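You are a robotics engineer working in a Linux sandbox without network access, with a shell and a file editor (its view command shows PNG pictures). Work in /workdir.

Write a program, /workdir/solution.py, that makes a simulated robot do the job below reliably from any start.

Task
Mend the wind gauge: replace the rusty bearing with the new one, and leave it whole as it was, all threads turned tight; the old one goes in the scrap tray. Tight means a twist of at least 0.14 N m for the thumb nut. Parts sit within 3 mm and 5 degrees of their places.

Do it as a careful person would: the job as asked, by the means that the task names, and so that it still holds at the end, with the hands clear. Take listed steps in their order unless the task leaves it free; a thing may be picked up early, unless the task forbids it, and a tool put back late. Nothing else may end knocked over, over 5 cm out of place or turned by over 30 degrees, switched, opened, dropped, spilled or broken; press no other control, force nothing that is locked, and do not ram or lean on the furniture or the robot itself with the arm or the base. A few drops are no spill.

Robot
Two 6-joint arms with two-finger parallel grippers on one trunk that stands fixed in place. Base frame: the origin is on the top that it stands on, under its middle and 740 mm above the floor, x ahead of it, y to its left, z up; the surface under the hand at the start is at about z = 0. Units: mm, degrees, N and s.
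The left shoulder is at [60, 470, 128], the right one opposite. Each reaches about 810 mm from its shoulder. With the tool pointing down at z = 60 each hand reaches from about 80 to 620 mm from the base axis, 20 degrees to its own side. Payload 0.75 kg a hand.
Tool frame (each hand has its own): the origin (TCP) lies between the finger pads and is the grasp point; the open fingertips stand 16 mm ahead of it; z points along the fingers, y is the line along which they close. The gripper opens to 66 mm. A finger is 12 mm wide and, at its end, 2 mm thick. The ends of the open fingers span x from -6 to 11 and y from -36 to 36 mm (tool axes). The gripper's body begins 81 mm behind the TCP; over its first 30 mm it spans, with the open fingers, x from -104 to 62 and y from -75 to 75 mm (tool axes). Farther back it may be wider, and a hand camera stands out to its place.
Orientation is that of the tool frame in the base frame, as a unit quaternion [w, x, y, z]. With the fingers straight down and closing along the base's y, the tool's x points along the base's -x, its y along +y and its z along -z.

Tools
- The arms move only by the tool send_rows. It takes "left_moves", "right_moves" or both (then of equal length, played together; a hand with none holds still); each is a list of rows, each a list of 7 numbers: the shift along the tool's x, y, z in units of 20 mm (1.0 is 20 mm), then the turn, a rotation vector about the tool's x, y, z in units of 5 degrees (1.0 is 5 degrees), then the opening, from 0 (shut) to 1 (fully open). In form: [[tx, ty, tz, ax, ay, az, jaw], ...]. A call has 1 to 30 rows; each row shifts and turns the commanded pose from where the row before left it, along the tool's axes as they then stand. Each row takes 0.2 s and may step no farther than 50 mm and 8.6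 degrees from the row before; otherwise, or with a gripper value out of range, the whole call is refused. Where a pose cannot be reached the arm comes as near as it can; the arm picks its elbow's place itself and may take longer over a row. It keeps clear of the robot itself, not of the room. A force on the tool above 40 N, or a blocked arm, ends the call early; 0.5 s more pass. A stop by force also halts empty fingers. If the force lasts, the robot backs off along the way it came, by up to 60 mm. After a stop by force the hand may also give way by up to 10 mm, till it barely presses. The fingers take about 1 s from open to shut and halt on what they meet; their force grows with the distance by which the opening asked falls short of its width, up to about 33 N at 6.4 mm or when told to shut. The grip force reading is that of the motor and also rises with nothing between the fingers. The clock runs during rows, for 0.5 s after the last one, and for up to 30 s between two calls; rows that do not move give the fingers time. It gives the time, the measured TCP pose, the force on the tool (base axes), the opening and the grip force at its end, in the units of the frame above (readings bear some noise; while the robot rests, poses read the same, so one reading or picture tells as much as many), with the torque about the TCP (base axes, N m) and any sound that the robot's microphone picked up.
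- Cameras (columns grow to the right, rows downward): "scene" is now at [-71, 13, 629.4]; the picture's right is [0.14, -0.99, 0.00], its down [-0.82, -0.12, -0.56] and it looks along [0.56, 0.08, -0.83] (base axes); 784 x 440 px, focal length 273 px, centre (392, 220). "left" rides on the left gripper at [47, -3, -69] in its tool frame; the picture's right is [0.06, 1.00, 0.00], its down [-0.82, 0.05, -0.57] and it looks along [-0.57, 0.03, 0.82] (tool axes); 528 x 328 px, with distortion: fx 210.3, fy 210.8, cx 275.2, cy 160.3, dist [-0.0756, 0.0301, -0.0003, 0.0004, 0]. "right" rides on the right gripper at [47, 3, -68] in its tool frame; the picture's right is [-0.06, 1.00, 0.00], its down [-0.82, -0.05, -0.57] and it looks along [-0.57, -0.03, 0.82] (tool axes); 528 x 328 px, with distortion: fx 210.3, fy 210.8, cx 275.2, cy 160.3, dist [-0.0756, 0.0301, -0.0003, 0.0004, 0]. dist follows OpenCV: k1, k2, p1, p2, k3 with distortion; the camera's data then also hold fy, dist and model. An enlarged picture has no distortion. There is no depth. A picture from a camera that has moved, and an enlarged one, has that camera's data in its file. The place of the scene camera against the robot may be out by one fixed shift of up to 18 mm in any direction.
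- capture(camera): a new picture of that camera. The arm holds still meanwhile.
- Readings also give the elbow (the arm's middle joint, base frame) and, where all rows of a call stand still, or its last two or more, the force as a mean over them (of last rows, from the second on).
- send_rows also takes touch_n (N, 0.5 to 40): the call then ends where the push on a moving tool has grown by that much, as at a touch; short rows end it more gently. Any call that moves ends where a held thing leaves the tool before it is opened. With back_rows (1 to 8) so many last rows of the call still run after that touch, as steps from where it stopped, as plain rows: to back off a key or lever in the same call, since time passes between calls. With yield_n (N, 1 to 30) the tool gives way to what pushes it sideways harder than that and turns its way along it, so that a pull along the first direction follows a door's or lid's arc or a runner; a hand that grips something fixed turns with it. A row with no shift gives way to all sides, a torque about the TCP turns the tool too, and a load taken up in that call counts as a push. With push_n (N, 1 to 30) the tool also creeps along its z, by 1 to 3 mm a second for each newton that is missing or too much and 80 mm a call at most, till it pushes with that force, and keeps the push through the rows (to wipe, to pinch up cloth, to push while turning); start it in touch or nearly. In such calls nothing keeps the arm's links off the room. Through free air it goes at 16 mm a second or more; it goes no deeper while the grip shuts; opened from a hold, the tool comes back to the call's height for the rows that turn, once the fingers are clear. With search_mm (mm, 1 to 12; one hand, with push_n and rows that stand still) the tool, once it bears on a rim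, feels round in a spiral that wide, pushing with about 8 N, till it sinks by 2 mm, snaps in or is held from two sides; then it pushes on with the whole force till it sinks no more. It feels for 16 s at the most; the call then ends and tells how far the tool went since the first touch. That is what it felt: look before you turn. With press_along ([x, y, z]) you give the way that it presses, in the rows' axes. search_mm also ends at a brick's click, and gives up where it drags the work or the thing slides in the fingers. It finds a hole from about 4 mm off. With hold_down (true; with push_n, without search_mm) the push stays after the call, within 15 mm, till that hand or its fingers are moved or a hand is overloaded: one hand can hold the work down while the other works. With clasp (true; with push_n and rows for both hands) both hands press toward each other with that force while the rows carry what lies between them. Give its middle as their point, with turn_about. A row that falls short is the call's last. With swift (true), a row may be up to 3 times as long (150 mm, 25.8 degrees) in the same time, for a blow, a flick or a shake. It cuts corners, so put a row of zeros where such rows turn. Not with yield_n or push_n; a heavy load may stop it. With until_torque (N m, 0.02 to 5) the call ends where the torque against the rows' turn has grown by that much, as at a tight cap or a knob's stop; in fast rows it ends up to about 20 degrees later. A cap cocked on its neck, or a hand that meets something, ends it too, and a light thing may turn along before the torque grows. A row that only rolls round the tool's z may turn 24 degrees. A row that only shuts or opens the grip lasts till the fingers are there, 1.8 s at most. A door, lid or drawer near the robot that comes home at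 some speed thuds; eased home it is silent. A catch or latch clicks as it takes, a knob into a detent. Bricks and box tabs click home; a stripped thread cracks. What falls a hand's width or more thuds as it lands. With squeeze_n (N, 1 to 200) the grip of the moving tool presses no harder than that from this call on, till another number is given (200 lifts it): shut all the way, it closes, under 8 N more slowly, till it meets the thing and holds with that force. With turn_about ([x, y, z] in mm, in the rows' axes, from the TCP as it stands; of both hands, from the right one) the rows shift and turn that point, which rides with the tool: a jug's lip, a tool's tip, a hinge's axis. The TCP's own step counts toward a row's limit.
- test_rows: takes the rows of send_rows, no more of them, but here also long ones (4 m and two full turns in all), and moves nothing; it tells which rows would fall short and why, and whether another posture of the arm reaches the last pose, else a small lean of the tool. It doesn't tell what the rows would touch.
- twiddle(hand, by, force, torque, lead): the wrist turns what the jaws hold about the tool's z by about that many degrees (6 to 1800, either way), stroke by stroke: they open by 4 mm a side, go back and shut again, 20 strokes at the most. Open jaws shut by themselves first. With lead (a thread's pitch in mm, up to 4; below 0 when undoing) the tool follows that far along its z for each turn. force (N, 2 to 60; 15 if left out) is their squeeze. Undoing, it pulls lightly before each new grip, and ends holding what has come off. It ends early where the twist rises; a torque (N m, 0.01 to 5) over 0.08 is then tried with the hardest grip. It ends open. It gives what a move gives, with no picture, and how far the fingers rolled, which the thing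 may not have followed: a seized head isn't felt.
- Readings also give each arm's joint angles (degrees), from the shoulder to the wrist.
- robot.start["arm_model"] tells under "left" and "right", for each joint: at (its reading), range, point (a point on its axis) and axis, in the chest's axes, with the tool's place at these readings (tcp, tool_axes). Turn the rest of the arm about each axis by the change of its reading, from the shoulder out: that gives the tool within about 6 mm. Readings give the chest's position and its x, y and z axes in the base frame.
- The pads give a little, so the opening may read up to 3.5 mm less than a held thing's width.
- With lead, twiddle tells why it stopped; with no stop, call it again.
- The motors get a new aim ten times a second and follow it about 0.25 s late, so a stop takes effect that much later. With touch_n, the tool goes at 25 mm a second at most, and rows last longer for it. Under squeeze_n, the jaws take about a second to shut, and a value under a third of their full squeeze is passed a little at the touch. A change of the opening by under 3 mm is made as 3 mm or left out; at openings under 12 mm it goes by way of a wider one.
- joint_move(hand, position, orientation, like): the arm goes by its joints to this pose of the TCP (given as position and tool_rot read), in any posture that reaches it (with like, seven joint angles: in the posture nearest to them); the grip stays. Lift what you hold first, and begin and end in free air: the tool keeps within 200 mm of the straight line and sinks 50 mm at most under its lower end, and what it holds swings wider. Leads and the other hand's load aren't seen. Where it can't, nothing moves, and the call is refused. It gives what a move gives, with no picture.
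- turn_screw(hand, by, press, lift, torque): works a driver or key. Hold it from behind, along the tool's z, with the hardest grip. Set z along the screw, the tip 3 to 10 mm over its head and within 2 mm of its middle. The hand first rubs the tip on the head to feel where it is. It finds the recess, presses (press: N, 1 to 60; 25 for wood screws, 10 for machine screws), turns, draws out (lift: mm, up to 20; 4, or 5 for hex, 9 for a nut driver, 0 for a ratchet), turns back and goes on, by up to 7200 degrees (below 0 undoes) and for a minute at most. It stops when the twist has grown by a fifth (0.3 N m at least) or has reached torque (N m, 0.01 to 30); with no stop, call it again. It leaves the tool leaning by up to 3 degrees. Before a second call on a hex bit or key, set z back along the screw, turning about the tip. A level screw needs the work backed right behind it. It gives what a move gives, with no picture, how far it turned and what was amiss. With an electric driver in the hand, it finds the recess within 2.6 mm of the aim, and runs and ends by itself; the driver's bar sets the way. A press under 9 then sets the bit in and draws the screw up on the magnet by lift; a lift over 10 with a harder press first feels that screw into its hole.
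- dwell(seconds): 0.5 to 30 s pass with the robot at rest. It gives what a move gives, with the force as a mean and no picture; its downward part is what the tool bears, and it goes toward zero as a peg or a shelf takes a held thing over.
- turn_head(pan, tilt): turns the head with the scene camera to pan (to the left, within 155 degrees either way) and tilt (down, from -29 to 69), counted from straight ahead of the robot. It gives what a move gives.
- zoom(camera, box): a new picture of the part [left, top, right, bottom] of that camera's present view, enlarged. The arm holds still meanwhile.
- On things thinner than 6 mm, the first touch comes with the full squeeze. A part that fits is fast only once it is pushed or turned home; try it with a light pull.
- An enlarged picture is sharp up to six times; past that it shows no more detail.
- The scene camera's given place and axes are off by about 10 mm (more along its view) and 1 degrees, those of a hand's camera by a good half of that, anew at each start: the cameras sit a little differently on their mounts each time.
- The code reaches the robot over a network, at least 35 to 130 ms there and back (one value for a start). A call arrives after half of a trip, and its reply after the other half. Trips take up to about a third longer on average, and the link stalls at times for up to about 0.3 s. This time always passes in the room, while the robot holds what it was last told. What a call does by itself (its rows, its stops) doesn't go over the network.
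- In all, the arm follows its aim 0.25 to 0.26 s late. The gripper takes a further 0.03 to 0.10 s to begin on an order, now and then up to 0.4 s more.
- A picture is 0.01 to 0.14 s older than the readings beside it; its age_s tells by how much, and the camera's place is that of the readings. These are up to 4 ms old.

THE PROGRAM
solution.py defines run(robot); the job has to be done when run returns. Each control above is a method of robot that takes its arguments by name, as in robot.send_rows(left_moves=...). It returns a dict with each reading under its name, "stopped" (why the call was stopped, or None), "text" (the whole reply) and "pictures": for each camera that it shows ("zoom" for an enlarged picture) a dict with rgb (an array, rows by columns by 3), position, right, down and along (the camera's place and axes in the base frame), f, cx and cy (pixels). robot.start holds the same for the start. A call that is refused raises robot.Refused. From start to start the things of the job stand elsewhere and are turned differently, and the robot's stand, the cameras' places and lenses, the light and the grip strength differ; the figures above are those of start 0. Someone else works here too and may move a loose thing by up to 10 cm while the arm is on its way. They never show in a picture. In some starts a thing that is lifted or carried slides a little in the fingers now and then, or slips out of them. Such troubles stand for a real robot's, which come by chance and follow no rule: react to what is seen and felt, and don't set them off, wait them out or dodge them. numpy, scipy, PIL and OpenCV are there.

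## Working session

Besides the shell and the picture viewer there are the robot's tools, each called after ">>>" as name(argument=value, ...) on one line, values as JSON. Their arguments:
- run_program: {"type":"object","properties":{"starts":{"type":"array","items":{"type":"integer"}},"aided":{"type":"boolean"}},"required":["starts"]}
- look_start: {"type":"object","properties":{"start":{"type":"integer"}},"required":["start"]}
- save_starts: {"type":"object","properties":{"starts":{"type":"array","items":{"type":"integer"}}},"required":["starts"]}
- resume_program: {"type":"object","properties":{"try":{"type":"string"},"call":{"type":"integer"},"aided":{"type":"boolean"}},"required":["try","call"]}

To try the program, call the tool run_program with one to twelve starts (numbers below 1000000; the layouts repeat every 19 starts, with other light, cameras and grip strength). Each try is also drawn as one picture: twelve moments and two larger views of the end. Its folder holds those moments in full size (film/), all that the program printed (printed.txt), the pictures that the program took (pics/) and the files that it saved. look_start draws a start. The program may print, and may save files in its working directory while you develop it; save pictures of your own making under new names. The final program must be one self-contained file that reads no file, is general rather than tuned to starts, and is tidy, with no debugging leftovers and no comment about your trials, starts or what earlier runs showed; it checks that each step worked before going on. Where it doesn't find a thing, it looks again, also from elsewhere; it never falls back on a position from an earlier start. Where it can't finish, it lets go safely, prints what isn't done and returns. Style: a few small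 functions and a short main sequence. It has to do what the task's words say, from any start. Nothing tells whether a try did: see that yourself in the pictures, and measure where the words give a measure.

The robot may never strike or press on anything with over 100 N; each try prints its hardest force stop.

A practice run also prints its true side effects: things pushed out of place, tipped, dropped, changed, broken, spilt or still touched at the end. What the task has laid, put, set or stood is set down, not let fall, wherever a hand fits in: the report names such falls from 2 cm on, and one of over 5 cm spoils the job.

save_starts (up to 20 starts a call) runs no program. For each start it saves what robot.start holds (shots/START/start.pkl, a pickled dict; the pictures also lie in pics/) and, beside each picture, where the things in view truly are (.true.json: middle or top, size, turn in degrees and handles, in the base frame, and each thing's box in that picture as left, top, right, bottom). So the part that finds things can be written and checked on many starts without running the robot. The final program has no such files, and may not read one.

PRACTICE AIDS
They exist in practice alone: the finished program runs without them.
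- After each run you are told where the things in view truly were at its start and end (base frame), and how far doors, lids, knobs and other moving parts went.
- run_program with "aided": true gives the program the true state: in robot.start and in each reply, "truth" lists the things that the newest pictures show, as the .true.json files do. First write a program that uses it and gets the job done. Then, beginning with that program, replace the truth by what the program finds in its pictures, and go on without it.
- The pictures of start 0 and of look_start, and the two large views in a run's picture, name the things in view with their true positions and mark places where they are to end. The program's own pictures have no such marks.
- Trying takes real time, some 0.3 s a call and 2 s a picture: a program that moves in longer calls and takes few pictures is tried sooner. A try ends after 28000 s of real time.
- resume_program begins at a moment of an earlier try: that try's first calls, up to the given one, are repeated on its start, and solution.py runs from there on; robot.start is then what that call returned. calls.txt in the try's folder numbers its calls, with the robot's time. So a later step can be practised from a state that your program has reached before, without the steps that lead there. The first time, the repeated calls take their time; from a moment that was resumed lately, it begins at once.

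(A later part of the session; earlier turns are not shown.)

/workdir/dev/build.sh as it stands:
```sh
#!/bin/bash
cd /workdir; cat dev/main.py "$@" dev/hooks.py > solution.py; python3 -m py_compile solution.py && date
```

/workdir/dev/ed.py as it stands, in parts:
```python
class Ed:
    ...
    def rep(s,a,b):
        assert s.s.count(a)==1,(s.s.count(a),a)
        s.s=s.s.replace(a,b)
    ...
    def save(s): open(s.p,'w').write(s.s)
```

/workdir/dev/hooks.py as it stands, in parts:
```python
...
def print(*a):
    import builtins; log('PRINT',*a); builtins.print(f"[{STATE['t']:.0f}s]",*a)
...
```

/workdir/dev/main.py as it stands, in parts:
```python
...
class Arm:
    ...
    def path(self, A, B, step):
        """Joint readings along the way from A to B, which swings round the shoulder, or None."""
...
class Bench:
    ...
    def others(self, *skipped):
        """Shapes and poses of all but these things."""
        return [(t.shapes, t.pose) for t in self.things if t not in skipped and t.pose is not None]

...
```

```bash
cd /workdir && sed -n 460,900p dev/main.py
```

```text
    need(patches, "the leaflet isn't seen")
    columns, rows = cv2.approxPolyDP(cv2.convexHull(max(patches, key=cv2.contourArea)), 3, True)[:, 0].T
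    corners = places[rows, columns]
    a, b = max(zip(corners, np.roll(corners, -1, 0)),
               key=lambda ends: np.cross(np.subtract(*ends), view.camera[:3, 3] - ends[0])[2] / norm(ends[0] + ends[1]))
    need(norm(b - a) > 200, "the leaflet isn't seen")
    half = max(420 - norm(a - b) / 2, 210) + 20
    u, v = grid(np.linspace(-half, half, 30), np.arange(-8, 201, 8)).reshape(-1, 3).T[:2]
    return apply(pose((a + b) / 2) @ turn("z", heading(a - b)), np.c_[u, -v, 287 - 2.76 * np.abs(v - 96)])


def camera_pose(picture):
    axes = np.array([picture["right"], picture["down"], picture["along"]]).T
    return pose(picture["position"], Rotation.from_matrix(axes).as_matrix())


def enlarge(robot, name, lens, camera, points, margin):
    """An enlarged picture of the points, with a margin round them."""
    P = apply(inv(camera), points)
    size = np.array(lens["rgb"].shape[1::-1])
    pixels = np.clip([lens["cx"], lens["cy"]] + lens["f"] * P[:, :2] / np.maximum(P[:, 2:], 10), 0, size)
    pad = max(lens["f"] * margin / np.maximum(P[:, 2], 30).min(), size[1] / 16)
    box = np.r_[np.maximum(pixels.min(0) - pad, 0), np.minimum(pixels.max(0) + pad, size)]
    return robot.zoom(camera=name, box=[int(v) for v in box])["pictures"]["zoom"]


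class Head:
    """The scene camera, turned to the bench, and the correction of its pose."""

    def __init__(self, robot):
        robot.turn_head(pan=4, tilt=59)
        self.robot, self.lens = robot, robot.capture(camera="scene")["pictures"]["scene"]
        self.camera = camera_pose(self.lens)

    def look(self, points, margin, blockers=()):
        return View(enlarge(self.robot, "scene", self.lens, self.camera, points, margin), self.camera, blockers)


# ---------------------------------------------------------------- arms

UPPER_ARM, FOREARM, HAND = np.array([59.55, 0, 300]), 300, 199.75
JOINT_RANGE = np.array([(-75.5, 75.5), (-100, 67), (6, 172), (-165, 165), (10, 122), (-165, 165)])
DRIFT = np.r_[0.05, 0.1, 0.1, 0.1, 0.1, 0.1, 0.6, 0.6, 0.6, np.zeros(6)]
STILL = np.array([0.05, 0.05, 0.07, 0.2, 0.12, 0.3])
TUCKED = np.array([0, -28, 87, 0, 113, 0])
FULL_OPENING = 66
FLIP = turn("y", 180)


def hand_pose(position, yaw, tilt, roll=0):
    """The tool pointing down, then swung toward the heading yaw by tilt, its camera underneath."""
    return pose(position) @ turn("z", yaw) @ turn("y", -tilt) @ turn("x", roll) @ FLIP


def raised(T):
    """The pose over T at which hand and load pass over the mast."""
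    return up(max(MAST_TOP + 34 - T[2, 3], 0)) @ T


def lag(q):
    """How far the joints stay behind their orders: by their weight, and either way by friction."""
    load = 0.73 * np.sin(np.radians(q[1] + 11)) + 0.45
    return np.array([0, -1.15 * load, -0.55, 0, -0.05, 0]), np.array([0.27, 0.16 + 0.5 * load, 0.46, 0.12, 0.06, 0.24])


class Arm:
    """One arm: its joints, the error of its readings as its camera has found it, and its moves."""

    def __init__(self, robot, side):
        self.robot, self.side, self.shunned, self.stopped = robot, side, [], False
        self.held = self.hold = self.grip = None
        model = robot.start["arm_model"][side]
        self.shoulder = np.add(model["point"][1], robot.start["chest position"])
        self.signs = np.array([1, 1, 1, 1, 1, 1]) if side == "right" else np.array([-1, 1, 1, -1, 1, -1])
        self.error = np.zeros(15)
        self.doubt = np.diag(np.r_[1, 1, 1.5, 2.5, 2.5, 2.5, 15, 15, 2, 4, 4, 7, np.radians([0.6] * 3)] ** 2)
        self.read(robot.start)
        self.lens = robot.start["pictures"][side]
        self.given_mount = inv(self.reading) @ camera_pose(self.lens)
        self.order = self.sent = self.q + lag(self.q)[0]
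        self.friction, self.jaw, self.gap = np.zeros(6), FULL_OPENING, FULL_OPENING

    def frames(self, q):
        """The poses of the shoulder, the elbow, the wrist and the tool."""
        shoulder = pose(self.shoulder) @ turn("z", q[0]) @ turn("y", q[1])
        elbow = shoulder @ pose(UPPER_ARM) @ turn("y", q[2])
        wrist = elbow @ up(FOREARM) @ turn("z", q[3]) @ turn("y", q[4])
        return shoulder, elbow, wrist, wrist @ turn("z", q[5]) @ up(HAND)

    def tool(self, error=None):
        """The true pose of the tool."""
        error = self.error if error is None else error
        return pose(error[6:9]) @ self.frames(self.q + error[:6])[3]

    def mount(self, error=None):
        """The true pose of the camera on the tool."""
        return nudge(self.given_mount, (self.error if error is None else error)[9:])

    def joints(self, T, margin=0):
        """The joint readings that bring the tool truly to T, or None."""
        x, y, z = apply(T, (0, 0, -HAND)) - self.shoulder - self.error[6:9]
        upper, span = norm(UPPER_ARM), norm([x, y, z])
        if span > upper + FOREARM - 4 - 3 * margin:
            return None
        crook = np.degrees(np.arctan2(UPPER_ARM[0], UPPER_ARM[2]))
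        bend = np.arccos((span ** 2 - upper ** 2 - FOREARM ** 2) / (2 * upper * FOREARM))
        lift = np.arctan2(np.hypot(x, y), z) - np.arctan2(FOREARM * np.sin(bend), upper + FOREARM * np.cos(bend))
        q = [heading((x, y)), np.degrees(lift) - crook, np.degrees(bend) + crook]
        W = (turn("z", q[0]) @ turn("y", q[1] + q[2])).T @ T
        q = np.r_[q, heading(W[:2, 2]), lean(W), heading((-W[2, 0], W[2, 1]))] - self.error[:6]
        return q if np.all((q > JOINT_RANGE[:, 0] + margin) & (q < JOINT_RANGE[:, 1] - margin)) else None

    def read(self, reply):
        w, x, y, z = reply[self.side + "_tool_rot"]
        self.q = np.delete(reply[self.side + "_joint angles"], 2) * self.signs
        self.opening, self.torque = reply[self.side + "_opening"], np.array(reply[self.side + "_wrist_torque"])
        self.sharpen(pose(reply[self.side + "_position"], Rotation.from_quat([x, y, z, w]).as_matrix()))

    def sharpen(self, reading):
        """Refine the rounded joint readings by the finer reading of the tool's pose."""
        self.reading, rough = reading, self.frames(self.q)[3]
        scale = np.array([0.6, 0.6, 0.6, 28, 28, 28])
        J = np.array([twist_between(rough, self.frames(self.q + d)[3]) * scale for d in np.eye(6)]).T
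        self.q = self.q + np.linalg.solve(J.T @ J + np.eye(6), J.T @ (twist_between(rough, reading) * scale))

    def send(self, rows, **options):
        before = self.q
        try:
            reply = self.robot.send_rows(**{self.side + "_moves": rows}, **options)
        except self.robot.Refused as refusal:
            self.order = self.sent
            raise Trouble(f"a move was refused: {refusal}") from refusal
        self.read(reply)
        self.doubt += np.diag(DRIFT ** 2) * min(0.03 + np.abs(self.q - before).max() / 30, 1)
        self.stopped = reply["stopped"] or "out of reach" in reply["text"]
        if self.stopped:
            self.order = self.q + lag(self.q)[0]
        self.sent = self.order

    def row(self, start, end):
        step = twist_between(self.frames(start)[3], self.frames(end)[3])
        return np.r_[step[:3] / 20, np.degrees(step[3:]) / 5, self.jaw / FULL_OPENING].round(6).tolist()

    def follow(self, path, free=True, **options):
        """Drive the joints along the path, each led by its lag; in free air, learn from the miss."""
        rows, start, last, way = [], self.q, self.q, np.zeros(6)
        for q in path + path[-1:]:
            moving = np.abs(q - last) > STILL
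            way, last = np.where(moving, np.sign(q - last), way), np.where(moving, q, last)
            sag, friction = lag(q)
            order = np.where(moving, q + sag + way * (friction + self.friction), self.order)
            rows.append(self.row(self.order, order))
            self.order = order
        for first in range(0, len(rows), 30):
            self.send(rows[first:first + 30], **options)
            if self.stopped:
                return False
        if free:
            miss = np.clip(last - self.q, -0.6, 0.6)
            self.order = self.order - 0.6 * miss * np.abs(way)
            self.friction = np.clip(self.friction + 0.15 * miss * way * (np.abs(last - start) > 1.5), -0.15, 0.3)
        return True

    def coordinates(self, T):
        """Bearing and distance from the shoulder, height, yaw against that bearing, tilt and roll."""
        yaw, pitch, roll = Rotation.from_matrix((T @ FLIP)[:3, :3]).as_euler("ZYX", degrees=True)
        out = T[:2, 3] - self.shoulder[:2]
        return np.array([heading(out), norm(out), T[2, 3], wrap(yaw - heading(out)), -pitch, roll])

    def path(self, A, B, step):
        """Joint readings along the way from A to B, which swings round the shoulder, or None."""
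        a, b = self.coordinates(A), self.coordinates(B)
        length = norm((b - a)[:3] * [np.radians(max(a[1], b[1])), 1, 1])
        count = int(max(length / step, (abs((b - a)[0] + (b - a)[3]) + norm((b - a)[4:])) / 6)) + 1
        path = []
        for bearing, distance, height, yaw, tilt, roll in np.linspace(a, b, count + 1)[1:]:
            position = apply(pose([*self.shoulder[:2], 0]) @ turn("z", bearing), (distance, 0, height))
            path.append(self.joints(hand_pose(position, bearing + yaw, tilt, roll)))
        return None if any(q is None for q in path) else path

    def move(self, T, step=25, **options):
        """Go to T; tells whether the arm got through."""
        path = self.path(self.tool(), T, step)
        need(path is not None, f"the {self.side} arm can't reach {T[:3, 3].round()}")
        return self.follow(path, **options)

    def settle(self, T, tolerance=1, step=12):
        """Go to T and make up for what the joints fell short."""
        for _ in range(6):
            need(self.move(T, step), f"the {self.side} arm was stopped")
            if norm((self.tool()[:3, 3] - T[:3, 3]) * [1, 1, 0.7]) < tolerance:
                break

    def swing(self, goal):
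        """Go to these joint readings, all joints in step."""
        path = np.linspace(self.q, goal, int(np.abs(goal - self.q) @ [0.8, 1, 0.8, 1, 0.8, 0.8] / 5) + 2)
        need(self.follow(list(path[1:])), f"the {self.side} arm was stopped")

    def tuck(self, waist):
        """Draw the hand in and up, and turn the arm to this reading."""
        self.swing(np.r_[self.q[0], TUCKED[1:]])
        self.swing(np.r_[waist, TUCKED[1:]])

    def roll(self, angle, step=22, **options):
        """Turn the wrist alone, to this reading."""
        goal = np.r_[self.q[:5], angle]
        return self.follow(list(np.linspace(self.q, goal, int(abs(angle - self.q[5]) / step) + 2)[1:]), False, **options)

    def set_jaw(self, opening, **options):
        self.jaw = min(opening, FULL_OPENING)
        self.send([self.row(self.q, self.q)] * 2, **options)

    def allows(self, T):
        """Ask the robot whether it would go down to T, and shun that pose if not."""
        high, low = self.joints(raised(T)), self.joints(up(-6) @ T)
        if high is not None and low is not None:
            path = np.vstack([np.linspace(self.order, high, 12), np.linspace(high, low, 5)[1:]])
            rows = [self.row(a, b) for a, b in zip(path, path[1:])]
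            if "fall short" not in self.robot.test_rows(**{self.side + "_moves": rows})["text"]:
                return True
        self.shunned.append((T, np.inf))
        return False

    def look(self, points, margin, blockers=()):
        picture = enlarge(self.robot, self.side, self.lens, self.tool() @ self.mount(), points, margin)
        return View(picture, self.tool() @ self.mount(), blockers, inv(self.mount()), self.opening)

    def learn(self, view, shapes, expected, quality):
        """Fit shapes that the camera should see at expected(error), and correct the error by that."""
        seen = expected(self.error)
        effect = np.array([twist_between(seen, expected(self.error + d)) for d in np.eye(15) * 1e-3]).T / 1e-3
        root = np.linalg.cholesky(self.doubt)
        fit = Fit(view, shapes, seen, effect @ root)
        if fit.good(quality):
            self.error, self.doubt = self.error + root @ fit.z, root @ fit.cov @ root.T
        return fit.good(quality)

    def find_fingers(self):
        """Find how the camera truly sits on the hand, from the open fingertips."""
        shapes = fingers(self.opening)
        view = self.look(cloud(shapes, self.tool()), 2)
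        view.tool = None
        return self.learn(view, shapes, lambda error: inv(self.mount(error)), 0.85)


# ---------------------------------------------------------------- planning

BODY = [(47, 0, -72, 17), (38, 0, -97, 22), (-82, 0, -120, 27), (-45, 0, -130, 24), (0, 56, -102, 22),
        (0, -56, -102, 22), (0, 0, -100, 24), (0, 0, -135, 36), (0, 0, -170, 36), (0, 0, -205, 36)]
FINGER = [(2, 3, 8, 5), (1, 6, -4, 9), (0, 8, -20, 13), (0, 10, -42, 17), (0, 10, -68, 20), (0, 20, -98, 22)]
TABLE = grid(np.arange(-30, 620, 6), np.arange(-540, 560, 6))


def gap_for(part):
    return min(part.width + 24, FULL_OPENING)


def hand_balls(gap):
    """Balls (x, y, z, radius) that cover the hand."""
    finger = np.add(FINGER, [0, gap / 2, 0, 0])
    return np.vstack([BODY, finger, finger * [1, -1, 1, 1]])


def grip_pose(part, yaw, tilt):
    """The tool in the part's frame, with the fingertips kept off the face that the part stands on."""
    corner = 5 * (abs(np.cos(np.radians(tilt))) + abs(np.sin(np.radians(tilt))))
    height = part.grip + corner if abs(tilt) < 90 else part.shapes[0].profile[:, 1].max() - part.grip - corner
    return hand_pose((0, 0, height), yaw, tilt) @ pose((-min(abs(tilt) / 8, 2.5), 0, -11))


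def grips_for(part, start, goal):
    """The grips that keep the hand over the table at both poses, and their cost."""
    if part.rest(start) or part.rest(goal):
        grips = [grip_pose(part, yaw, tilt) for yaw in (0, 180) for tilt in range(-150, 151, 5)]
        return [(grip, 0) for grip in grips if max(lean(start @ grip @ FLIP), lean(goal @ grip @ FLIP)) < 53]
    tilts = part.tilts if max(start[2, 3], goal[2, 3]) > 30 else part.tilts + (20, 10, 0, 45, -20, 50, -35)
    return [(grip_pose(part, yaw, tilt), 0.4 * rank) for rank, tilt in enumerate(tilts) for yaw in part.yaws]


def alike(part, place):
    """The poses that count as this place, and their cost: where the heading shows, it is kept if it can be."""
    cost = 20 if part.period or part.rest(place) % 180 else 0
    return [(pose(place[:3, 3]) @ turn("z", angle) @ pose(R=place[:3, :3]), cost if angle else 0)
            for angle in range(0, 360, part.period or 10)]


def strain(arm, T, balls, obstacles):
    """How awkward and how crowded a pose of the hand is; infinite where it can't be taken."""
    q = arm.joints(T, 2.5)
    if q is None or arm.joints(raised(T), 2.5) is None:
        return np.inf
    elbow, wrist = (frame[:3, 3] for frame in arm.frames(q)[1:3])
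    centres = np.vstack([apply(T, balls[:, :3]), np.linspace(wrist, elbow, 7)[1:5]])
    radii = np.r_[balls[:, 3], [40] * 4]
    room = obstacles.query(centres, distance_upper_bound=65)[0] - radii
    if room.min() < 0 or (centres[:, 2] - radii)[:len(BODY)].min() < 8:
        return np.inf
    reach = norm(T[:2, 3] - arm.shoulder[:2])
    awkward = np.array([(reach - 370) / 220, q[3] / 90, q[5] / 110, max(30 - q[4], 0) / 15])
    shunned = sum(cost for other, cost in arm.shunned if norm((T - other)[:3, 3]) < 25 and apart(T, other, 120) < 25)
    return awkward @ awkward + 3 * (np.maximum(1 - room / 25, 0) ** 2).sum() + shunned


def pillar(x, y, radius, height):
    return cloud([Solid(None, [(0, 0), (radius, 0), (radius, height), (0, height)])], pose((x, y, 0)), 900)


def cheapest(options):
    return sorted((option for option in options if option[0] < np.inf), key=lambda option: option[0])


class Bench:
    """Where the things are, and the ways to move them."""

    def __init__(self, arms):
        self.arms, self.things = arms, make_parts()
        self.base, self.tray, *self.parts = self.things
        self.new, self.old, self.nut = self.parts[0], self.parts[1], self.parts[-1]
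        self.leaflet, self.fixtures = np.zeros((0, 3)), [pillar(0, 0, 50, 600)]
        for arm in arms:
            self.fixtures += [pillar(*arm.shoulder[:2], 112, 40), pillar(*arm.shoulder[:2], 62, 150)]

    def on_mast(self, place):
        return place is not None and norm((place - self.base.pose)[:2, 3]) < 8

    def stack(self):
        return [part for part in self.parts if self.on_mast(part.pose)]

    def seat(self, part):
        return self.base.pose @ up(part.seat) @ turn("z", part.heading)

    def ground(self):
        """A grid of places on the table, and on the gauge's dial where that covers it."""
        return TABLE + (norm(TABLE - self.base.pose[:3, 3], axis=2, keepdims=True) < 76) * [0, 0, 10]

    def others(self, *skipped):
        """Shapes and poses of all but these things."""
        return [(t.shapes, t.pose) for t in self.things if t not in skipped and t.pose is not None]

    def obstacles(self, part, place):
        """Points on what a hand must keep off as it holds the part at a place."""
        base = self.base.shapes[:2] if self.on_mast(place) else self.base.shapes
        things = self.others(part, self.base) + [(base, self.base.pose)]
        return np.vstack([self.leaflet, *self.fixtures] + [cloud(shapes, T, 400) for shapes, T in things])

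    def free_spots(self, part, rest=0):
        """Places on the table with room for the part, each at several headings, and their cost."""
        obstacles = self.obstacles(part, np.eye(4))
        if part is not self.new and not self.on_mast(self.new.pose):
            obstacles = np.vstack([obstacles, pillar(*self.new.pose[:2, 3], 50, 1)])
        obstacles, outline, spots = cKDTree(obstacles[:, :2]), cloud(part.shapes, part.lying(rest), 30), []
        for place in grid(np.arange(140, 500, 30), np.arange(-360, 390, 30)).reshape(-1, 3):
            by_leaflet = 8 * max(1 - norm((self.leaflet - place)[:, :2], axis=1).min() / 140, 0) ** 2
            for angle in range(0, 360, 20):
                spot = pose(place) @ turn("z", angle)
                if angle == 0 or part.period:
                    room = obstacles.query(apply(spot, outline)[:, :2])[0].min()
                if room > 20:
                    spots.append((spot @ part.lying(rest), by_leaflet + 4 * max(1 - room / 60, 0) ** 2))
        need(spots, f"there is no room for the {part.name}")
        return spots

    def legs(self, part, start, goals):
        """Ways to bring a part from start to one of the goals, the best first: (cost, arm, grip, goal)."""
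        balls, there = hand_balls(gap_for(part)), cKDTree(self.obstacles(part, goals[0][0]))
        here = cKDTree(np.vstack([self.obstacles(part, start), cloud(part.shapes, start)]))
        picks = cheapest((strain(arm, start @ grip, balls, here) + extra, arm, grip)
                         for grip, extra in grips_for(part, start, goals[0][0]) for arm in self.arms)
        if not (part.period or part.rest(start) or part.rest(goals[0][0])):
            picks = cheapest({(pick[1], round(lean(pick[2]))): pick for pick in picks[::-1]}.values())
        for count in (99,) if len(goals) < 99 else (3, 12):
            legs = cheapest((cost + extra + strain(arm, goal @ grip, balls, there), arm, grip, goal)
                            for cost, arm, grip in picks[:count] for goal, extra in goals)
            if legs:
                break
        return legs

    def next_leg(self, part, goal):
        """The arm, the grip and the place for a part's next move: more upright, aside, to its goal or on the way there."""
        rest = part.rest(part.pose)
        if rest or goal is None:
            goals = self.free_spots(part, min(other for other in part.rests if other >= rest - 90))
        else:
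            goals = alike(part, goal)
        for part.pose, _ in alike(part, part.pose)[::4] if rest == 180 else [(part.pose, 0)]:
            for _, *leg in self.legs(part, part.pose, goals):
                return leg
        stops = {tuple(leg[3][:2, 2:].round().flat): leg for leg in self.legs(part, part.pose, self.free_spots(part, rest))[::-1]}
        for _, arm, grip, stop in cheapest(stops.values()):
            if self.legs(part, stop, goals):
                return arm, grip, stop
        raise Trouble(f"there is no way to move the {part.name}")

    def handiest(self, arm, goals):
        """The goal that suits how the part sits in the fingers; off the mast it may land askew."""
        balls, obstacles = hand_balls(gap_for(arm.held)), cKDTree(self.obstacles(arm.held, goals[0][0]))
        skew = twist_between(inv(arm.grip), arm.hold) * [0, 0, 0, 1, 1, 0]
        for share in (0,) if self.on_mast(goals[0][0]) else (0, 0.5, 1):
            landings = ((nudge(goal, share * skew), extra) for goal, extra in goals)
            for _, goal in cheapest((extra + strain(arm, goal @ inv(arm.hold), balls, obstacles), goal)
                                    for goal, extra in landings)[:8]:
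                if arm.allows(goal @ inv(arm.hold)):
                    return goal
        raise Trouble(f"the {arm.held.name} sits askew in the fingers")


# ---------------------------------------------------------------- working

PITCH, STROKE, TIGHT = 1.25, 300, 0.14


class Job(Bench):
    """The robot at the bench."""

    def __init__(self, robot):
        super().__init__([Arm(robot, side) for side in ("left", "right")])
        self.head, self.tight = Head(robot), False

    # ------------------------------------------------------------ looking

    def mast_shapes(self, parts):
        return self.base.shapes + [shape for part in parts for shape in placed(part.shapes[:1], up(part.seat))]

    def find_gauge(self):
        """Find the gauge with the head, and level the head's pose on it."""
        shapes, S = self.mast_shapes(self.parts[1:]), np.diag([10, 10, 15, 0.02, 0.02, 0])
        for guess in likely_poses(self.head.look(TABLE.reshape(-1, 3), 0), shapes, [np.eye(4)], TABLE)[:4]:
            view = self.head.look(cloud(shapes, guess), 45)
            fit = Fit(view, shapes, inv(view.camera) @ guess, S)
            if fit.good():
                found = view.camera @ fit.pose
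                self.base.pose = up(-found[2, 3]) @ upright(found)
                self.head.camera = self.base.pose @ inv(fit.pose)
                for part in self.parts[1:]:
                    part.pose = self.seat(part)
                return True
        return False

    def sight_mast(self, arm, margin=12):
        """Correct the hand's pose by the gauge: its base, its mast and the rings on that."""
        shapes, hidden_by = self.mast_shapes(self.stack()), [(part.shapes[1:], part.pose) for part in self.stack()]
```

```bash
cd /workdir && sed -n 900,1330p dev/main.py
```

```text
        shapes, hidden_by = self.mast_shapes(self.stack()), [(part.shapes[1:], part.pose) for part in self.stack()]
        if arm.held:
            hidden_by.append((arm.held.shapes, arm.tool() @ arm.hold))
        view = arm.look(cloud(shapes, self.base.pose), margin, hidden_by)
        return arm.learn(view, shapes, lambda error: inv(arm.tool(error) @ arm.mount(error)) @ self.base.pose, 0.5)

    def spot(self, eye, thing, guesses, shift, angle):
        """How well a thing fits within about shift and angle of the best of these poses, and where."""
        hidden_by, found = self.others(thing), [(0, None)]
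        if eye in self.arms and eye.held:
            hidden_by.append((eye.held.shapes, eye.tool() @ eye.hold))
        view = eye.look(np.vstack([cloud(thing.shapes, guess) for guess in guesses]), 8 + 2 * shift, hidden_by)
        for guess in guesses:
            S, axes = np.zeros((6, 4)), guess[:3, :3].T
            S[:3, :3], S[3:, 3] = axes * [shift, shift, min(shift, 2)], axes[:, 2] * np.radians(angle)
            fit = Fit(view, thing.shapes, inv(view.camera) @ guess, S)
            if fit.good():
                found.append((fit.quality, view.camera @ fit.pose))
        return max(found, key=lambda finding: finding[0])

    def sight(self, eye, thing, shift, angle):
        """Find a thing near where it is thought to be; tells whether it is there."""
        quality, found = self.spot(eye, thing, [thing.pose], shift, angle)
        if quality:
            thing.pose = found
        return quality > 0

    def sight_held(self, arm):
        """Find how the part sits in the fingers, where it may have slid."""
        part, axes, fits = arm.held, arm.hold[:3, :3].T, []
        view = arm.look(cloud(part.shapes[:1], arm.tool() @ arm.hold), 24 if part.period else 12)
        for scale in (1, 3, 5):
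            S = np.zeros((6, 6))
            S[:3, :3] = axes * [1.5 * scale, 0.5, 1.5 * scale]
            S[3:, 3:] = np.radians(np.c_[4 * scale * axes[:, 1], scale * np.cross(axes[:, 1], [0, 0, 1]),
                                         [0, 0, 3 * scale if part.period else 0]])
            fits.append(Fit(view, part.shapes, inv(arm.mount()) @ arm.hold, S))
            if fits[-1].good(0.7):
                break
        fit = max(fits, key=lambda fit: fit.quality * fit.good())
        if fit.good():
            arm.hold = arm.mount() @ fit.pose
        return fit.good()

    def scan(self, eye, thing):
        """The best fit of a thing to all that an eye sees, on the mast and on the table."""
        view, findings = eye.look(TABLE.reshape(-1, 3), 0), [(0, None)]
        ways = [turn("z", angle) for angle in range(0, thing.period or 1, 10)]
        if thing.seat and all(part.seat != thing.seat for part in self.stack()):
            heights = [thing.seat] if thing.period else sorted({thing.seat, SHOULDER, SHOULDER + 4, THREAD_TOP})
            for guess in likely_poses(view, thing.shapes, [up(z) @ way for z in heights for way in ways], self.base.pose[None, None, :3, 3]):
                findings.append(self.spot(eye, thing, [up(z - guess[2, 3]) @ guess for z in heights], 1.5, 8))
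        known = [self.leaflet] + [cloud([shape], T) for shapes, T in self.others(thing) for shape in shapes]
        places = likely_poses(view, thing.shapes, ways, self.ground(), known)
        for place in [place for place in places if norm((place - self.base.pose)[:2, 3]) > 30][:5]:
            if max(quality for quality, _ in findings) < 0.55:
                findings.append(self.spot(eye, thing, [place @ way for way in thing.tumbled()], 6, 8 if thing.period else 20))
        return max(findings, key=lambda finding: finding[0])[1]

    def locate(self, thing):
        """Look for a thing with the head, else with each hand from several sides."""
        thing.pose = None
        for eye, T in [(self.head, None)] + [(arm, T) for arm in self.arms for T in self.lookouts(arm)[:3]]:
            if T is not None:
                self.travel(eye, T)
            thing.pose = self.scan(eye, thing)
            if thing.pose is not None:
                return
        raise Trouble(f"the {thing.name} is nowhere to be seen")

    def lookouts(self, arm):
        """Poses from which a hand sees the gauge from several sides."""
        bearing, poses = arm.coordinates(self.base.pose @ FLIP)[0], []
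        for swing, back, height, tilt in ((0, 110, 325, 10), (-50, 60, 280, 0), (50, 60, 280, 10), (0, 90, 250, 30)):
            spot = self.base.pose[:3, 3] - back * turn("z", bearing + swing)[:3, 0] + [0, 0, height]
            inward = (arm.shoulder + [240, 0, 0] - spot) * [1, 1, 0]
            tries = (hand_pose(spot + k * inward, bearing + swing, tilt) for k in np.arange(0, 1, 0.04))
            poses += [T for T in tries if arm.joints(T, 5) is not None][:1]
        return poses

    def calibrate(self, arm):
        """Let a hand find its own fingers, and the gauge from several sides."""
        knows_fingers, sightings = False, 0
        for T in self.lookouts(arm) * 2:
            self.travel(arm, T)
            knows_fingers = knows_fingers or arm.find_fingers()
            sightings += self.sight_mast(arm, 15 if sightings else 50)
            if knows_fingers and sightings >= 4:
                return
        raise Trouble(f"the {arm.side} hand can't make out the gauge")

    def recentre(self, arm):
        """Shift what the head has found by as much as a hand found it off."""
        shift = pose(arm.error[6:9] * [-1, -1, 0])
        arm.error[6:8] = 0
        self.head.camera, self.leaflet = shift @ self.head.camera, apply(shift, self.leaflet)
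        for thing in [self.base, *self.stack()]:
            thing.pose = shift @ thing.pose

    def survey(self):
        """Find the things, and how the hands truly stand to the gauge."""
        for arm in self.arms:
            self.retire(arm)
        need(any(self.find_gauge() for _ in range(3)), "the gauge isn't seen")
        self.leaflet = find_leaflet(self.head.look(TABLE.reshape(-1, 3), 150))
        far, near = sorted(self.arms, key=lambda arm: -norm(arm.shoulder - self.base.pose[:3, 3]))
        for thing in self.stack():
            if thing.period:
                self.locate(thing)
        self.calibrate(far)
        self.recentre(far)
        self.retire(far)
        self.locate(self.tray)
        self.calibrate(near)
        for part in self.stack():
            if part.period:
                self.sight(near, part, 0.7, 3)
                part.heading = heading((inv(self.base.pose) @ part.pose)[:2, 0])
        self.locate(self.new)

    # ------------------------------------------------------------ moving

    def retire(self, arm):
        if np.abs(arm.q - TUCKED).max() > 5:
            if arm.tool()[2, 3] < MAST_TOP + 30:
                arm.move(raised(arm.tool()))
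            arm.tuck(0)

    def make_room(self, arm):
        for other in self.arms:
            if other is not arm:
                self.retire(other)

    def travel(self, arm, T):
        """Go up, across and down to T, with the other arm out of the way and clear of the leaflet."""
        self.make_room(arm)
        need(arm.joints(T) is not None, f"the {arm.side} arm can't reach {T[:3, 3].round()}")
        over = apart(pose((0, 0, T[2, 3] - arm.tool()[2, 3])) @ arm.tool(), T, 60) < 25
        for waypoint in [T] if over else [raised(arm.tool()), raised(T), T]:
            q, path = arm.joints(waypoint), arm.path(arm.tool(), waypoint, 25)
            if q is None or np.abs(q - arm.q).max() < 1:
                continue
            across = norm((waypoint - arm.tool())[:2, 3]) > 40
            if path is None or across and min(norm(self.leaflet - arm.frames(p)[3][:3, 3], axis=1).min() for p in path) < 110:
                arm.tuck(q[0])
                arm.swing(q)
            else:
                need(arm.move(waypoint), f"the {arm.side} arm was stopped")

    def plan(self, part, goal):
        for _ in range(15):
            arm, grip, place = self.next_leg(part, goal)
            self.make_room(arm)
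            if arm.allows(part.pose @ grip) and arm.allows(place @ grip):
                return arm, grip, place
        raise Trouble(f"the {part.name} is out of reach")

    # ------------------------------------------------------------ taking

    def reach_for(self, arm, part):
        """Bring the open fingers round a part."""
        arm.jaw = arm.gap = gap_for(part)
        gone = f"the {part.name} isn't where it was"
        self.travel(arm, up(25 if part.pose[2, 3] > 150 else 50) @ part.pose @ arm.grip)
        if self.on_mast(part.pose):
            need(self.sight_mast(arm) and self.sight(arm, part, 0.7, 4), gone)
        else:
            need(self.sight(arm, part, 6, 6), gone)
            arm.settle(up(22) @ part.pose @ arm.grip, 2)
            need(self.sight(arm, part, 2, 3), gone)
        arm.settle(part.pose @ arm.grip)

    def grasp(self, arm, part):
        arm.hold = inv(arm.tool()) @ part.pose
        arm.hold[1, 3] = 0
        arm.set_jaw(0)
        need(abs(arm.opening - part.width + 1.5) < 4, f"the fingers missed the {part.name}")
        arm.held, part.pose = part, None

    def comes_up(self, arm):
        """Pull lightly; tells whether the held part comes along."""
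        before = arm.tool()
        arm.move(up(8) @ before, 4, free=False)
        return arm.tool()[2, 3] - before[2, 3] > 3

    def lift(self, arm):
        need(arm.move(raised(arm.tool()), 12, free=False) and arm.opening > 12, f"the {arm.held.name} slipped out")

    def take(self, arm, part, grip):
        arm.grip = grip
        self.reach_for(arm, part)
        if part is self.nut and self.on_mast(part.pose):
            self.unscrew(arm)
        else:
            self.grasp(arm, part)
        self.lift(arm)
        need(self.sight_held(arm), f"the {part.name} isn't seen in the fingers")

    # ------------------------------------------------------------ putting

    def hover(self, arm, goals, height):
        """Bring the held part over the handiest of the goals, anew where it slides; gives that goal."""
        for _ in range(4):
            hold, goal = arm.hold, self.handiest(arm, goals)
            self.travel(arm, up(height) @ goal @ inv(hold))
            need(self.sight_held(arm) or not self.on_mast(goal), f"the {arm.held.name} isn't seen in the fingers")
            if apart(hold, arm.hold, 40) < 3:
                return goal
        raise Trouble(f"the {arm.held.name} keeps sliding")

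    def lower(self, arm, goal):
        """Lower the held part onto what lies at the goal, till the hand stays behind its order."""
        for depth in (2.5, 6.5, 10.5):
            T = up(-depth) @ goal @ inv(arm.hold)
            if not arm.move(T, 8, free=False) or arm.tool()[2, 3] - T[2, 3] > 1.8:
                break
        need((arm.tool() @ arm.hold - goal)[2, 3] < 12, f"the {arm.held.name} doesn't go down")

    def let_go(self, arm, place):
        part, arm.held = arm.held, None
        part.pose = upright(place) @ turn("y", part.rest(place))
        arm.set_jaw(part.width + 10)
        arm.move(up(25 if place[2, 3] > 150 else 40) @ arm.tool(), 12)

    def set_down(self, arm, goals):
        part, goal = arm.held, self.hover(arm, goals, 30)
        arm.settle(up(10) @ goal @ inv(arm.hold), 2.5)
        self.lower(arm, goal)
        self.let_go(arm, goal)
        need(self.sight(arm, part, 3, 4), f"the {part.name} isn't where it was put")

    def set_in_tray(self, arm):
        self.hover(arm, alike(self.old, self.goal(self.old)), 70)
        need(self.sight(arm, self.tray, 8, 5), "the tray isn't where it was")
        self.set_down(arm, alike(self.old, self.goal(self.old)))

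    def aim_at_mast(self, arm, goals):
        """Bring the held part's bore just over the mast's tip; gives the goal below."""
        goal = self.hover(arm, goals, MAST_TOP + 12 - arm.held.seat)
        over = up(MAST_TOP + 10 - arm.held.seat) @ goal
        for _ in range(2):
            need(self.sight_mast(arm), "the gauge isn't seen")
            arm.settle(over @ inv(arm.hold), 1)
        need(self.sight_held(arm), f"the {arm.held.name} isn't seen in the fingers")
        arm.settle(up(-6) @ over @ inv(arm.hold), 0.8)
        return goal

    def ease_down(self, arm, T):
        """Go down to T, circling a little where the held part catches; tells whether it passed."""
        for radius, angle in [(0, 0)] + [(radius, angle) for radius in (1.2, 2.2) for angle in range(0, 360, 72)]:
            if not arm.move(pose(radius * turn("z", angle)[:3, 0]) @ T, 25 if radius else 3, free=False):
                break
            if arm.tool()[2, 3] - T[2, 3] < 3.5:
                return True
        return False

    def thread_on(self, arm, goals):
        """Pass the held part's bore over the mast's tip and shoulder, anew where it sticks; gives the goal below."""
        for _ in range(3):
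            goal = self.aim_at_mast(arm, goals)
            if all(self.ease_down(arm, up(z - 8 - arm.held.seat) @ goal @ inv(arm.hold)) for z in (MAST_TOP, SHOULDER)):
                return goal
            self.lift(arm)
        raise Trouble(f"the {arm.held.name} doesn't go on the mast")

    def slide_on(self, arm, goals):
        part, goal = arm.held, self.thread_on(arm, goals)
        arm.move(up(4) @ goal @ inv(arm.hold), 8, free=False)
        need(arm.opening > 12, f"the {part.name} slipped out")
        self.lower(arm, goal)
        self.let_go(arm, goal)
        need(self.sight_mast(arm) and self.sight(arm, part, 1, 4), f"the {part.name} isn't on its seat")

    def put(self, arm, place):
        if self.on_mast(place) and arm.held is self.nut:
            self.screw_on(arm)
        elif self.on_mast(place):
            self.slide_on(arm, alike(arm.held, place))
        elif self.in_tray(place):
            self.set_in_tray(arm)
        else:
            self.set_down(arm, alike(arm.held, place))

    # ------------------------------------------------------------ the nut

    def regrip_nut(self, arm, wrist):
        """With the fingers open, wind the wrist to this reading and take hold of the nut on its axis."""
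        arm.roll(wrist)
        self.nut.pose = pose(self.nut.pose[:3, 3]) @ turn("z", heading(arm.tool()[:2, 0]) - heading(arm.grip[:2, 0]))
        arm.settle(self.nut.pose @ arm.grip)
        self.grasp(arm, self.nut)

    def release_nut(self, arm, height):
        arm.held, self.nut.pose = None, self.base.pose @ up(np.clip(height, self.nut.seat, THREAD_TOP))
        arm.set_jaw(self.nut.width + 10)

    def unscrew(self, arm):
        for _ in range(14):
            height = self.nut.pose[2, 3]
            self.regrip_nut(arm, STROKE / 2)
            arm.move(up(2) @ arm.tool(), free=False)
            arm.roll(-STROKE / 2)
            if self.comes_up(arm):
                return
            self.release_nut(arm, height + PITCH * STROKE / 360)
        raise Trouble("the nut doesn't come off")

    def twist(self, arm, angle):
        """Turn the wrist clockwise to this reading; gives the torque that it takes."""
        arm.roll(angle)
        return -arm.torque @ arm.tool()[:3, 2]

    def start_nut(self, arm):
        """Set the nut on the mast's tip with the wrist wound back, and turn till the thread holds it."""
        yaw = arm.coordinates(self.base.pose @ FLIP)[0] + STROKE / 2 - heading(-inv(arm.hold)[:2, 0])
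        goal = self.aim_at_mast(arm, [(pose(self.seat(self.nut)[:3, 3]) @ turn("z", yaw - less), less) for less in (0, 20)])
        need(lean(arm.hold @ FLIP) < 4, "the nut sits askew in the fingers")
        self.lower(arm, up(THREAD_TOP - self.nut.seat) @ goal)
        arm.roll(STROKE / 2, 10)
        need(not self.comes_up(arm), "the nut doesn't take the thread")
        self.release_nut(arm, THREAD_TOP - PITCH * STROKE / 360)

    def run_nut_down(self, arm):
        for _ in range(14):
            height = self.nut.pose[2, 3]
            self.regrip_nut(arm, -STROKE / 2)
            arm.move(up(-1.5) @ arm.tool(), free=False)
            runs = arm.roll(STROKE / 2, 10, until_torque=0.1)
            self.release_nut(arm, height - PITCH * (arm.q[5] + STROKE / 2) / 360)
            if not runs:
                return
        raise Trouble("the nut doesn't come to a stop")

    def tighten_nut(self, arm):
        """Turn on in small steps, up to twice the twist asked for; gives the twist beyond the wrist's friction."""
        arm.roll(-60)
        idle = np.mean([self.twist(arm, angle) for angle in (-55, -50, -45)])
        self.regrip_nut(arm, -40)
        twists = [0]
        for angle in range(-38, 60, 2):
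            twists.append(self.twist(arm, angle) - idle)
            if np.mean(twists[-2:]) > 2 * TIGHT:
                break
        self.let_go(arm, self.seat(self.nut))
        return np.convolve(twists, [0.5, 0.5]).max()

    def screw_on(self, arm):
        self.start_nut(arm)
        self.run_nut_down(arm)
        self.tight = self.tighten_nut(arm) > 1.5 * TIGHT
        need(self.tight, "the nut doesn't get tight")
        need(self.sight_mast(arm) and self.sight(arm, self.nut, 1.5, 0), "the nut isn't on its seat")

    # ------------------------------------------------------------ steps of the job

    def goal(self, part):
        return self.tray.pose @ up(4) if part is self.old else self.seat(part)

    def in_tray(self, place):
        return np.all(np.abs((inv(self.tray.pose) @ place)[:2, 3]) < (50, 35))

    def is_home(self, part):
        if part.pose is None or part is self.nut and not self.tight:
            return False
        if part is self.old:
            return self.in_tray(part.pose) and not part.rest(part.pose)
        off = inv(self.seat(part)) @ part.pose
        return norm(off[:3, 3]) < 2.5 and (not part.period or abs(wrap(heading(off[:2, 0]), part.period)) < 3)

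    def free_hand(self, arm):
        """Put down what the fingers still hold, or open them, and go clear."""
        if arm.held:
            arm.set_jaw(0)
            if arm.opening > 12 and self.comes_up(arm):
                self.lift(arm)
                self.sight_held(arm)
                self.set_down(arm, self.free_spots(arm.held))
            arm.held = None
        if arm.jaw == 0:
            arm.set_jaw(arm.gap)
        self.retire(arm)

    def recover(self, part):
        for arm in sorted(self.arms, key=lambda arm: arm.tool()[2, 3]):
            self.free_hand(arm)
        self.locate(part)
        self.locate(self.tray)

    def move_part(self, part, home):
        """Bring a part home, or else aside onto the table; where a step fails, take stock and start over."""
        unsure, tried = False, []
        for _ in range(12):
            try:
                if unsure:
                    self.recover(part)
                if self.is_home(part) if home else not self.on_mast(part.pose) and not part.rest(part.pose):
                    return
                arm, grip, place = self.plan(part, self.goal(part) if home else None)
                unsure, tried = part.rest(part.pose) > 0, [(arm, part.pose @ grip), (arm, place @ grip)]
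                self.take(arm, part, grip)
                self.put(arm, place)
            except Trouble as trouble:
                print(f"Starting over: {trouble}.")
                unsure = True
                for arm, T in tried:
                    arm.shunned.append((T, 0.7))
        raise Trouble(f"the {part.name} can't be moved to its place")

    def leave(self):
        """Set down whatever is still held, and draw both hands clear."""
        for arm in sorted(self.arms, key=lambda arm: arm.tool()[2, 3]) * 3:
            try:
                self.free_hand(arm)
            except Trouble as trouble:
                print(f"The {arm.side} hand isn't clear yet: {trouble}.")


def run(robot):
    job = Job(robot)
    upper_parts = job.parts[2:]
    steps = [(part, False) for part in upper_parts[::-1]] + [(part, True) for part in [job.old, job.new, *upper_parts]]
    try:
        job.survey()
        while steps:
            job.move_part(*steps[0])
            steps.pop(0)
        print("The wind gauge is mended.")
    except Trouble as trouble:
        undone = [f"{'put the ' + part.name + ' in its place' if home else 'take off the ' + part.name}" for part, home in steps]
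        print(f"Giving up: {trouble}. Not done: {', '.join(undone)}.")
    job.leave()
```

```bash
cd /workdir && cat dev/hooks.py dev/p3.py dev/ed.py; ls runs | tail -20
```

```text
# ======== dev hooks ========
import pickle, time, traceback
np.set_printoptions(precision=2, suppress=True, linewidth=200)
TRACE=[]; FITS=[]; STATE={'n':0,'tag':'','t':0}
_LOGF=open('log.txt','w')
import builtins
def log(*a): builtins.print(f"[{STATE['t']:.0f}s c{STATE['n']}]",*a,file=_LOGF,flush=True)
def tw(A,B):
    x=twist_between(A,B); return np.r_[x[:3],np.degrees(x[3:])]
class Spy:
    def __init__(s,r): s._r=r; s.start=r.start; s.Refused=r.Refused
    def __getattr__(s,m):
        def f(**k):
            STATE['n']+=1
            r=getattr(s._r,m)(**k); STATE['t']=r.get('time_s',STATE['t']); STATE['last']=r
            if r.get('pictures') and r.get('truth'): STATE['truth']=r['truth']
            TRACE.append((STATE['n'],m,k,{a:b for a,b in r.items() if a!='pictures'}))
            ex=[l for l in r['text'].split('\n') if not l.startswith(('left_','right_','time_s','chest','head','left joints','right joints'))]
            if m not in('zoom','capture','test_rows') and (ex or r['stopped']): log('  !',m,r['stopped'],ex)
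            return r
        return f
_fit=Fit.__init__
def _fit2(s,view,shapes,T,S):
    _fit(s,view,shapes,T,S)
    k=len(FITS); name='+'.join(dict.fromkeys(str(x.colour) for x in shapes))[:30]
    im=view.rgb[:,:,::-1].copy()
    for TT,col,sp in ((T,(255,0,255),12),(s.pose,(0,255,0),6)):
        P,_=view.edges(shapes,TT,sp)
        for u in view.project(P): cv2.circle(im,tuple(int(v) for v in np.rint(u*8)),6,col,-1,cv2.LINE_AA,3)
    cv2.putText(im,f'{k} q{s.quality:.2f} c{s.colour:.2f}',(3,im.shape[0]-6),0,0.5,(255,255,0))
    cv2.imwrite(f'fit{k:03d}.jpg',im,[1,85])
    FITS.append(dict(k=k,call=STATE['n'],name=name,f=view.f,centre=view.centre,camera=view.camera,tool=view.tool,gap=view.gap,T=T,S=S,pose=s.pose,q=s.quality,c=s.colour,png=cv2.imencode('.png',view.rgb)[1],arms={a.side:(a.q.copy(),a.error.copy(),a.mount()) for a in ARMS},
        blockers=[TT for sh,TT in view.blockers]))
    log(f'  fit{k} {name} q={s.quality:.2f} c={s.colour:.2f} d={tw(T,s.pose)} |z|={norm(getattr(s,"z",0)):.1f}')
Fit.__init__=_fit2
ARMS=[]
_ai=Arm.__init__
def _ai2(s,*a): _ai(s,*a); ARMS.append(s)
Arm.__init__=_ai2
_mv=Arm.move
def _mv2(s,T,*a,**k):
    r=_mv(s,T,*a,**k); l=STATE['last']
    log(f'  move {s.side[0]} {s.coordinates(T).round(1)} miss {s.tool()[:3,3]-T[:3,3]} {norm(tw(s.tool(),T)[3:]):.1f}deg F {np.array(l.get(s.side+"_contact_force"))} o{s.opening}', '' if r else 'STOPPED')
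    return r
Arm.move=_mv2
_rl=Arm.roll
def _rl2(s,*a,**k):
    r=_rl(s,*a,**k); l=STATE['last']; log(f"  roll {s.q[5]:.1f} z {s.tool()[2,3]:.1f} o{s.opening} F {l[s.side+'_contact_force']} Tz {s.torque@s.tool()[:3,2]:.2f}", '' if r else 'STOPPED'); return r
Arm.roll=_rl2
def _logged(cls,name):
    f=getattr(cls,name)
    def g(s,*a,**k):
        log('>',name,*[getattr(x,'name',getattr(x,'side','')) for x in a]); return f(s,*a,**k)
    setattr(cls,name,g)
for _n in ('calibrate','reach_for','grasp','lift','lower','let_go','set_down','set_in_tray','thread_on','aim_at_mast','slide_on','unscrew','start_nut','run_nut_down','tighten_nut','locate','recover','free_hand','hover'):
    if hasattr(Job,_n): _logged(Job,_n)
NAMES={'vane':'wind vane','spacer':'long spacer','bush':'brass bush','rotor':'cup rotor','hood':'rain hood','nut':'thumb nut','tray':'scrap tray'}
def tru(name):
    for t in STATE.get('truth',[]):
        if t['name']==NAMES.get(name,name) and 'centre' in t: return t['centre'],t['yaw'],t['tilt']
def print(*a):
    import builtins; log('PRINT',*a); builtins.print(f"[{STATE['t']:.0f}s]",*a)
def save_state(J):
    d=dict(i=STATE.get('i',0),things={t.name:(t.pose,t.heading) for t in J.things},leaflet=J.leaflet,head={k:v for k,v in J.head.__dict__.items() if k!='robot'},
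        arms=[{k:(v.name if k=='held' and v else v) for k,v in a.__dict__.items() if k!='robot'} for a in J.arms])
    pickle.dump(d,open(f'state{STATE["n"]:03d}.pkl','wb'))
RESUME=globals().get('RESUME')
if RESUME:
    def _init(J,robot):
        d=pickle.load(open(RESUME,'rb')); arms=[]
        for ad in d['arms']:
            a=Arm.__new__(Arm); a.__dict__.update(ad); a.robot=robot; arms.append(a); ARMS.append(a)
        Bench.__init__(J,arms); J.leaflet=d['leaflet']; J.head=Head.__new__(Head); J.head.__dict__.update(d['head']); J.head.robot=robot
        for t in J.things: t.pose,t.heading=d['things'][t.name]
        STATE['n']=int(RESUME[-7:-4]); STATE['first']=d['i']
    Job.__init__=_init; Job.survey=lambda J:None
_mp=Job.move_part
def _mp2(J,part,home):
    STATE['i']=STATE.get('i',-1)+1
    if STATE['i']<STATE.get('first',0): return
    save_state(J); log('====',part.name,'home' if home else 'aside'); _mp(J,part,home)
    log('done',part.name,part.pose[:3,3],round(heading(part.pose[:2,0]),1),'truth',tru(part.name))
Job.move_part=_mp2
_pl=Job.plan
def _pl2(J,part,goal):
    t=time.process_time(); a,g,p=_pl(J,part,goal); log('plan',a.side,f'tilt {180-lean(g):.0f}',part.pose[:3,3],'->',p[:3,3],f'shunned {len(a.shunned)} rest {part.rest(part.pose)}->{part.rest(p)} cpu {time.process_time()-t:.1f}'); return a,g,p
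Job.plan=_pl2
_sh=Job.sight_held
def _sh2(J,arm):
    r=_sh(J,arm); log('hold',r,tw(inv(arm.grip),arm.hold),'o',arm.opening,'truth',tru(arm.held.name)); return r
Job.sight_held=_sh2
_run=run
def run(robot):
    t0=time.time()
    try: _run(Spy(robot))
    except Exception: log(traceback.format_exc()); print(traceback.format_exc()[-600:])
    finally:
        pickle.dump(dict(trace=TRACE,fits=FITS,start={k:v for k,v in robot.start.items()}),open('trace.pkl','wb')); log('real',time.time()-t0,'cpu',time.process_time())

_full=run
def run(robot):
    if abs(robot.start['left_joint angles'][0]-48.7)>0.3: return _full(robot)
    J=Job(robot); J.survey(); P={p.name:p for p in J.parts}
    for p in J.parts[:5:-1]: J.move_part(p,False)
    for name,rests in (('nut',[90,180]),('hood',[90,180]),('nut',[52.5])):
        p=P[name]
        for rest in rests:
            for k in range(3):
                legs=J.legs(p,p.pose,J.free_spots(p,rest))
                if legs: break
                _,arm,grip,place=next(l for l in J.legs(p,p.pose,J.free_spots(p,p.rest(p.pose)))[::37] if J.legs(p,l[3],J.free_spots(p,rest)[::7]))
                J.take(arm,p,grip); J.put(arm,place)
            _,arm,grip,place=legs[0]
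            try: J.take(arm,p,grip); J.put(arm,place)
            except Trouble as t: print('tip trouble',t)
            J.recover(p); print('tipped',name,rest,'seen',p.rest(p.pose),'truth',tru(name))
        J.move_part(p,False); print('righted',name,p.rest(p.pose),'truth',tru(name))
    J.leave()
class Ed:
    def __init__(s,p='/workdir/dev/main.py'): s.p=p; s.s=open(p).read()
    def rep(s,a,b):
        assert s.s.count(a)==1,(s.s.count(a),a)
        s.s=s.s.replace(a,b)
    def between(s,a,b,new):
        assert s.s.count(a)==1,(s.s.count(a),a)
        i=s.s.index(a); j=s.s.index(b,i+1); s.s=s.s[:i]+new+s.s[j:]
    def save(s): open(s.p,'w').write(s.s)
013_start4
014_start0
014_start10
015_start0
015_start10
015_start6
015_start7
016_start10
016_start4
017_start23
018_start19
018_start25
018_start26
018_start28
019_start19
019_start23
020_start23
020_start28
021_start23
021_start26
```

```bash
cd /workdir && python3 - <<'E'
import sys; sys.path.insert(0,'dev')
from ed import Ed
e=Ed()
e.rep("        self.quality = self.colour = 0\n","        self.quality = self.colour = self.evidence = 0\n")
e.rep("""        patches, colours = view.patches(shapes, self.pose)
        self.colour = sum(""","""        self.evidence = len(P) * (self.quality - 0.4)
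        patches, colours = view.patches(shapes, self.pose)
        self.colour = sum(""")
e.rep("hidden_by, found = self.others(thing), [(0, None)]","hidden_by, found = self.others(thing), [(0, 0, None)]")
e.rep("""                found.append((fit.quality, view.camera @ fit.pose))
        return max(found, key=lambda finding: finding[0])
""","""                found.append((fit.evidence, fit.quality, view.camera @ fit.pose))
        return max(found, key=lambda finding: finding[0])[1:]
""")
e.save()
E
dev/build.sh; python3 - <<'E'
for s in range(38,57): print(s, s%19, end='; ')
E
```

```text
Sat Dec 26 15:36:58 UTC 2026
38 0; 39 1; 40 2; 41 3; 42 4; 43 5; 44 6; 45 7; 46 8; 47 9; 48 10; 49 11; 50 12; 51 13; 52 14; 53 15; 54 16; 55 17; 56 18; 
```

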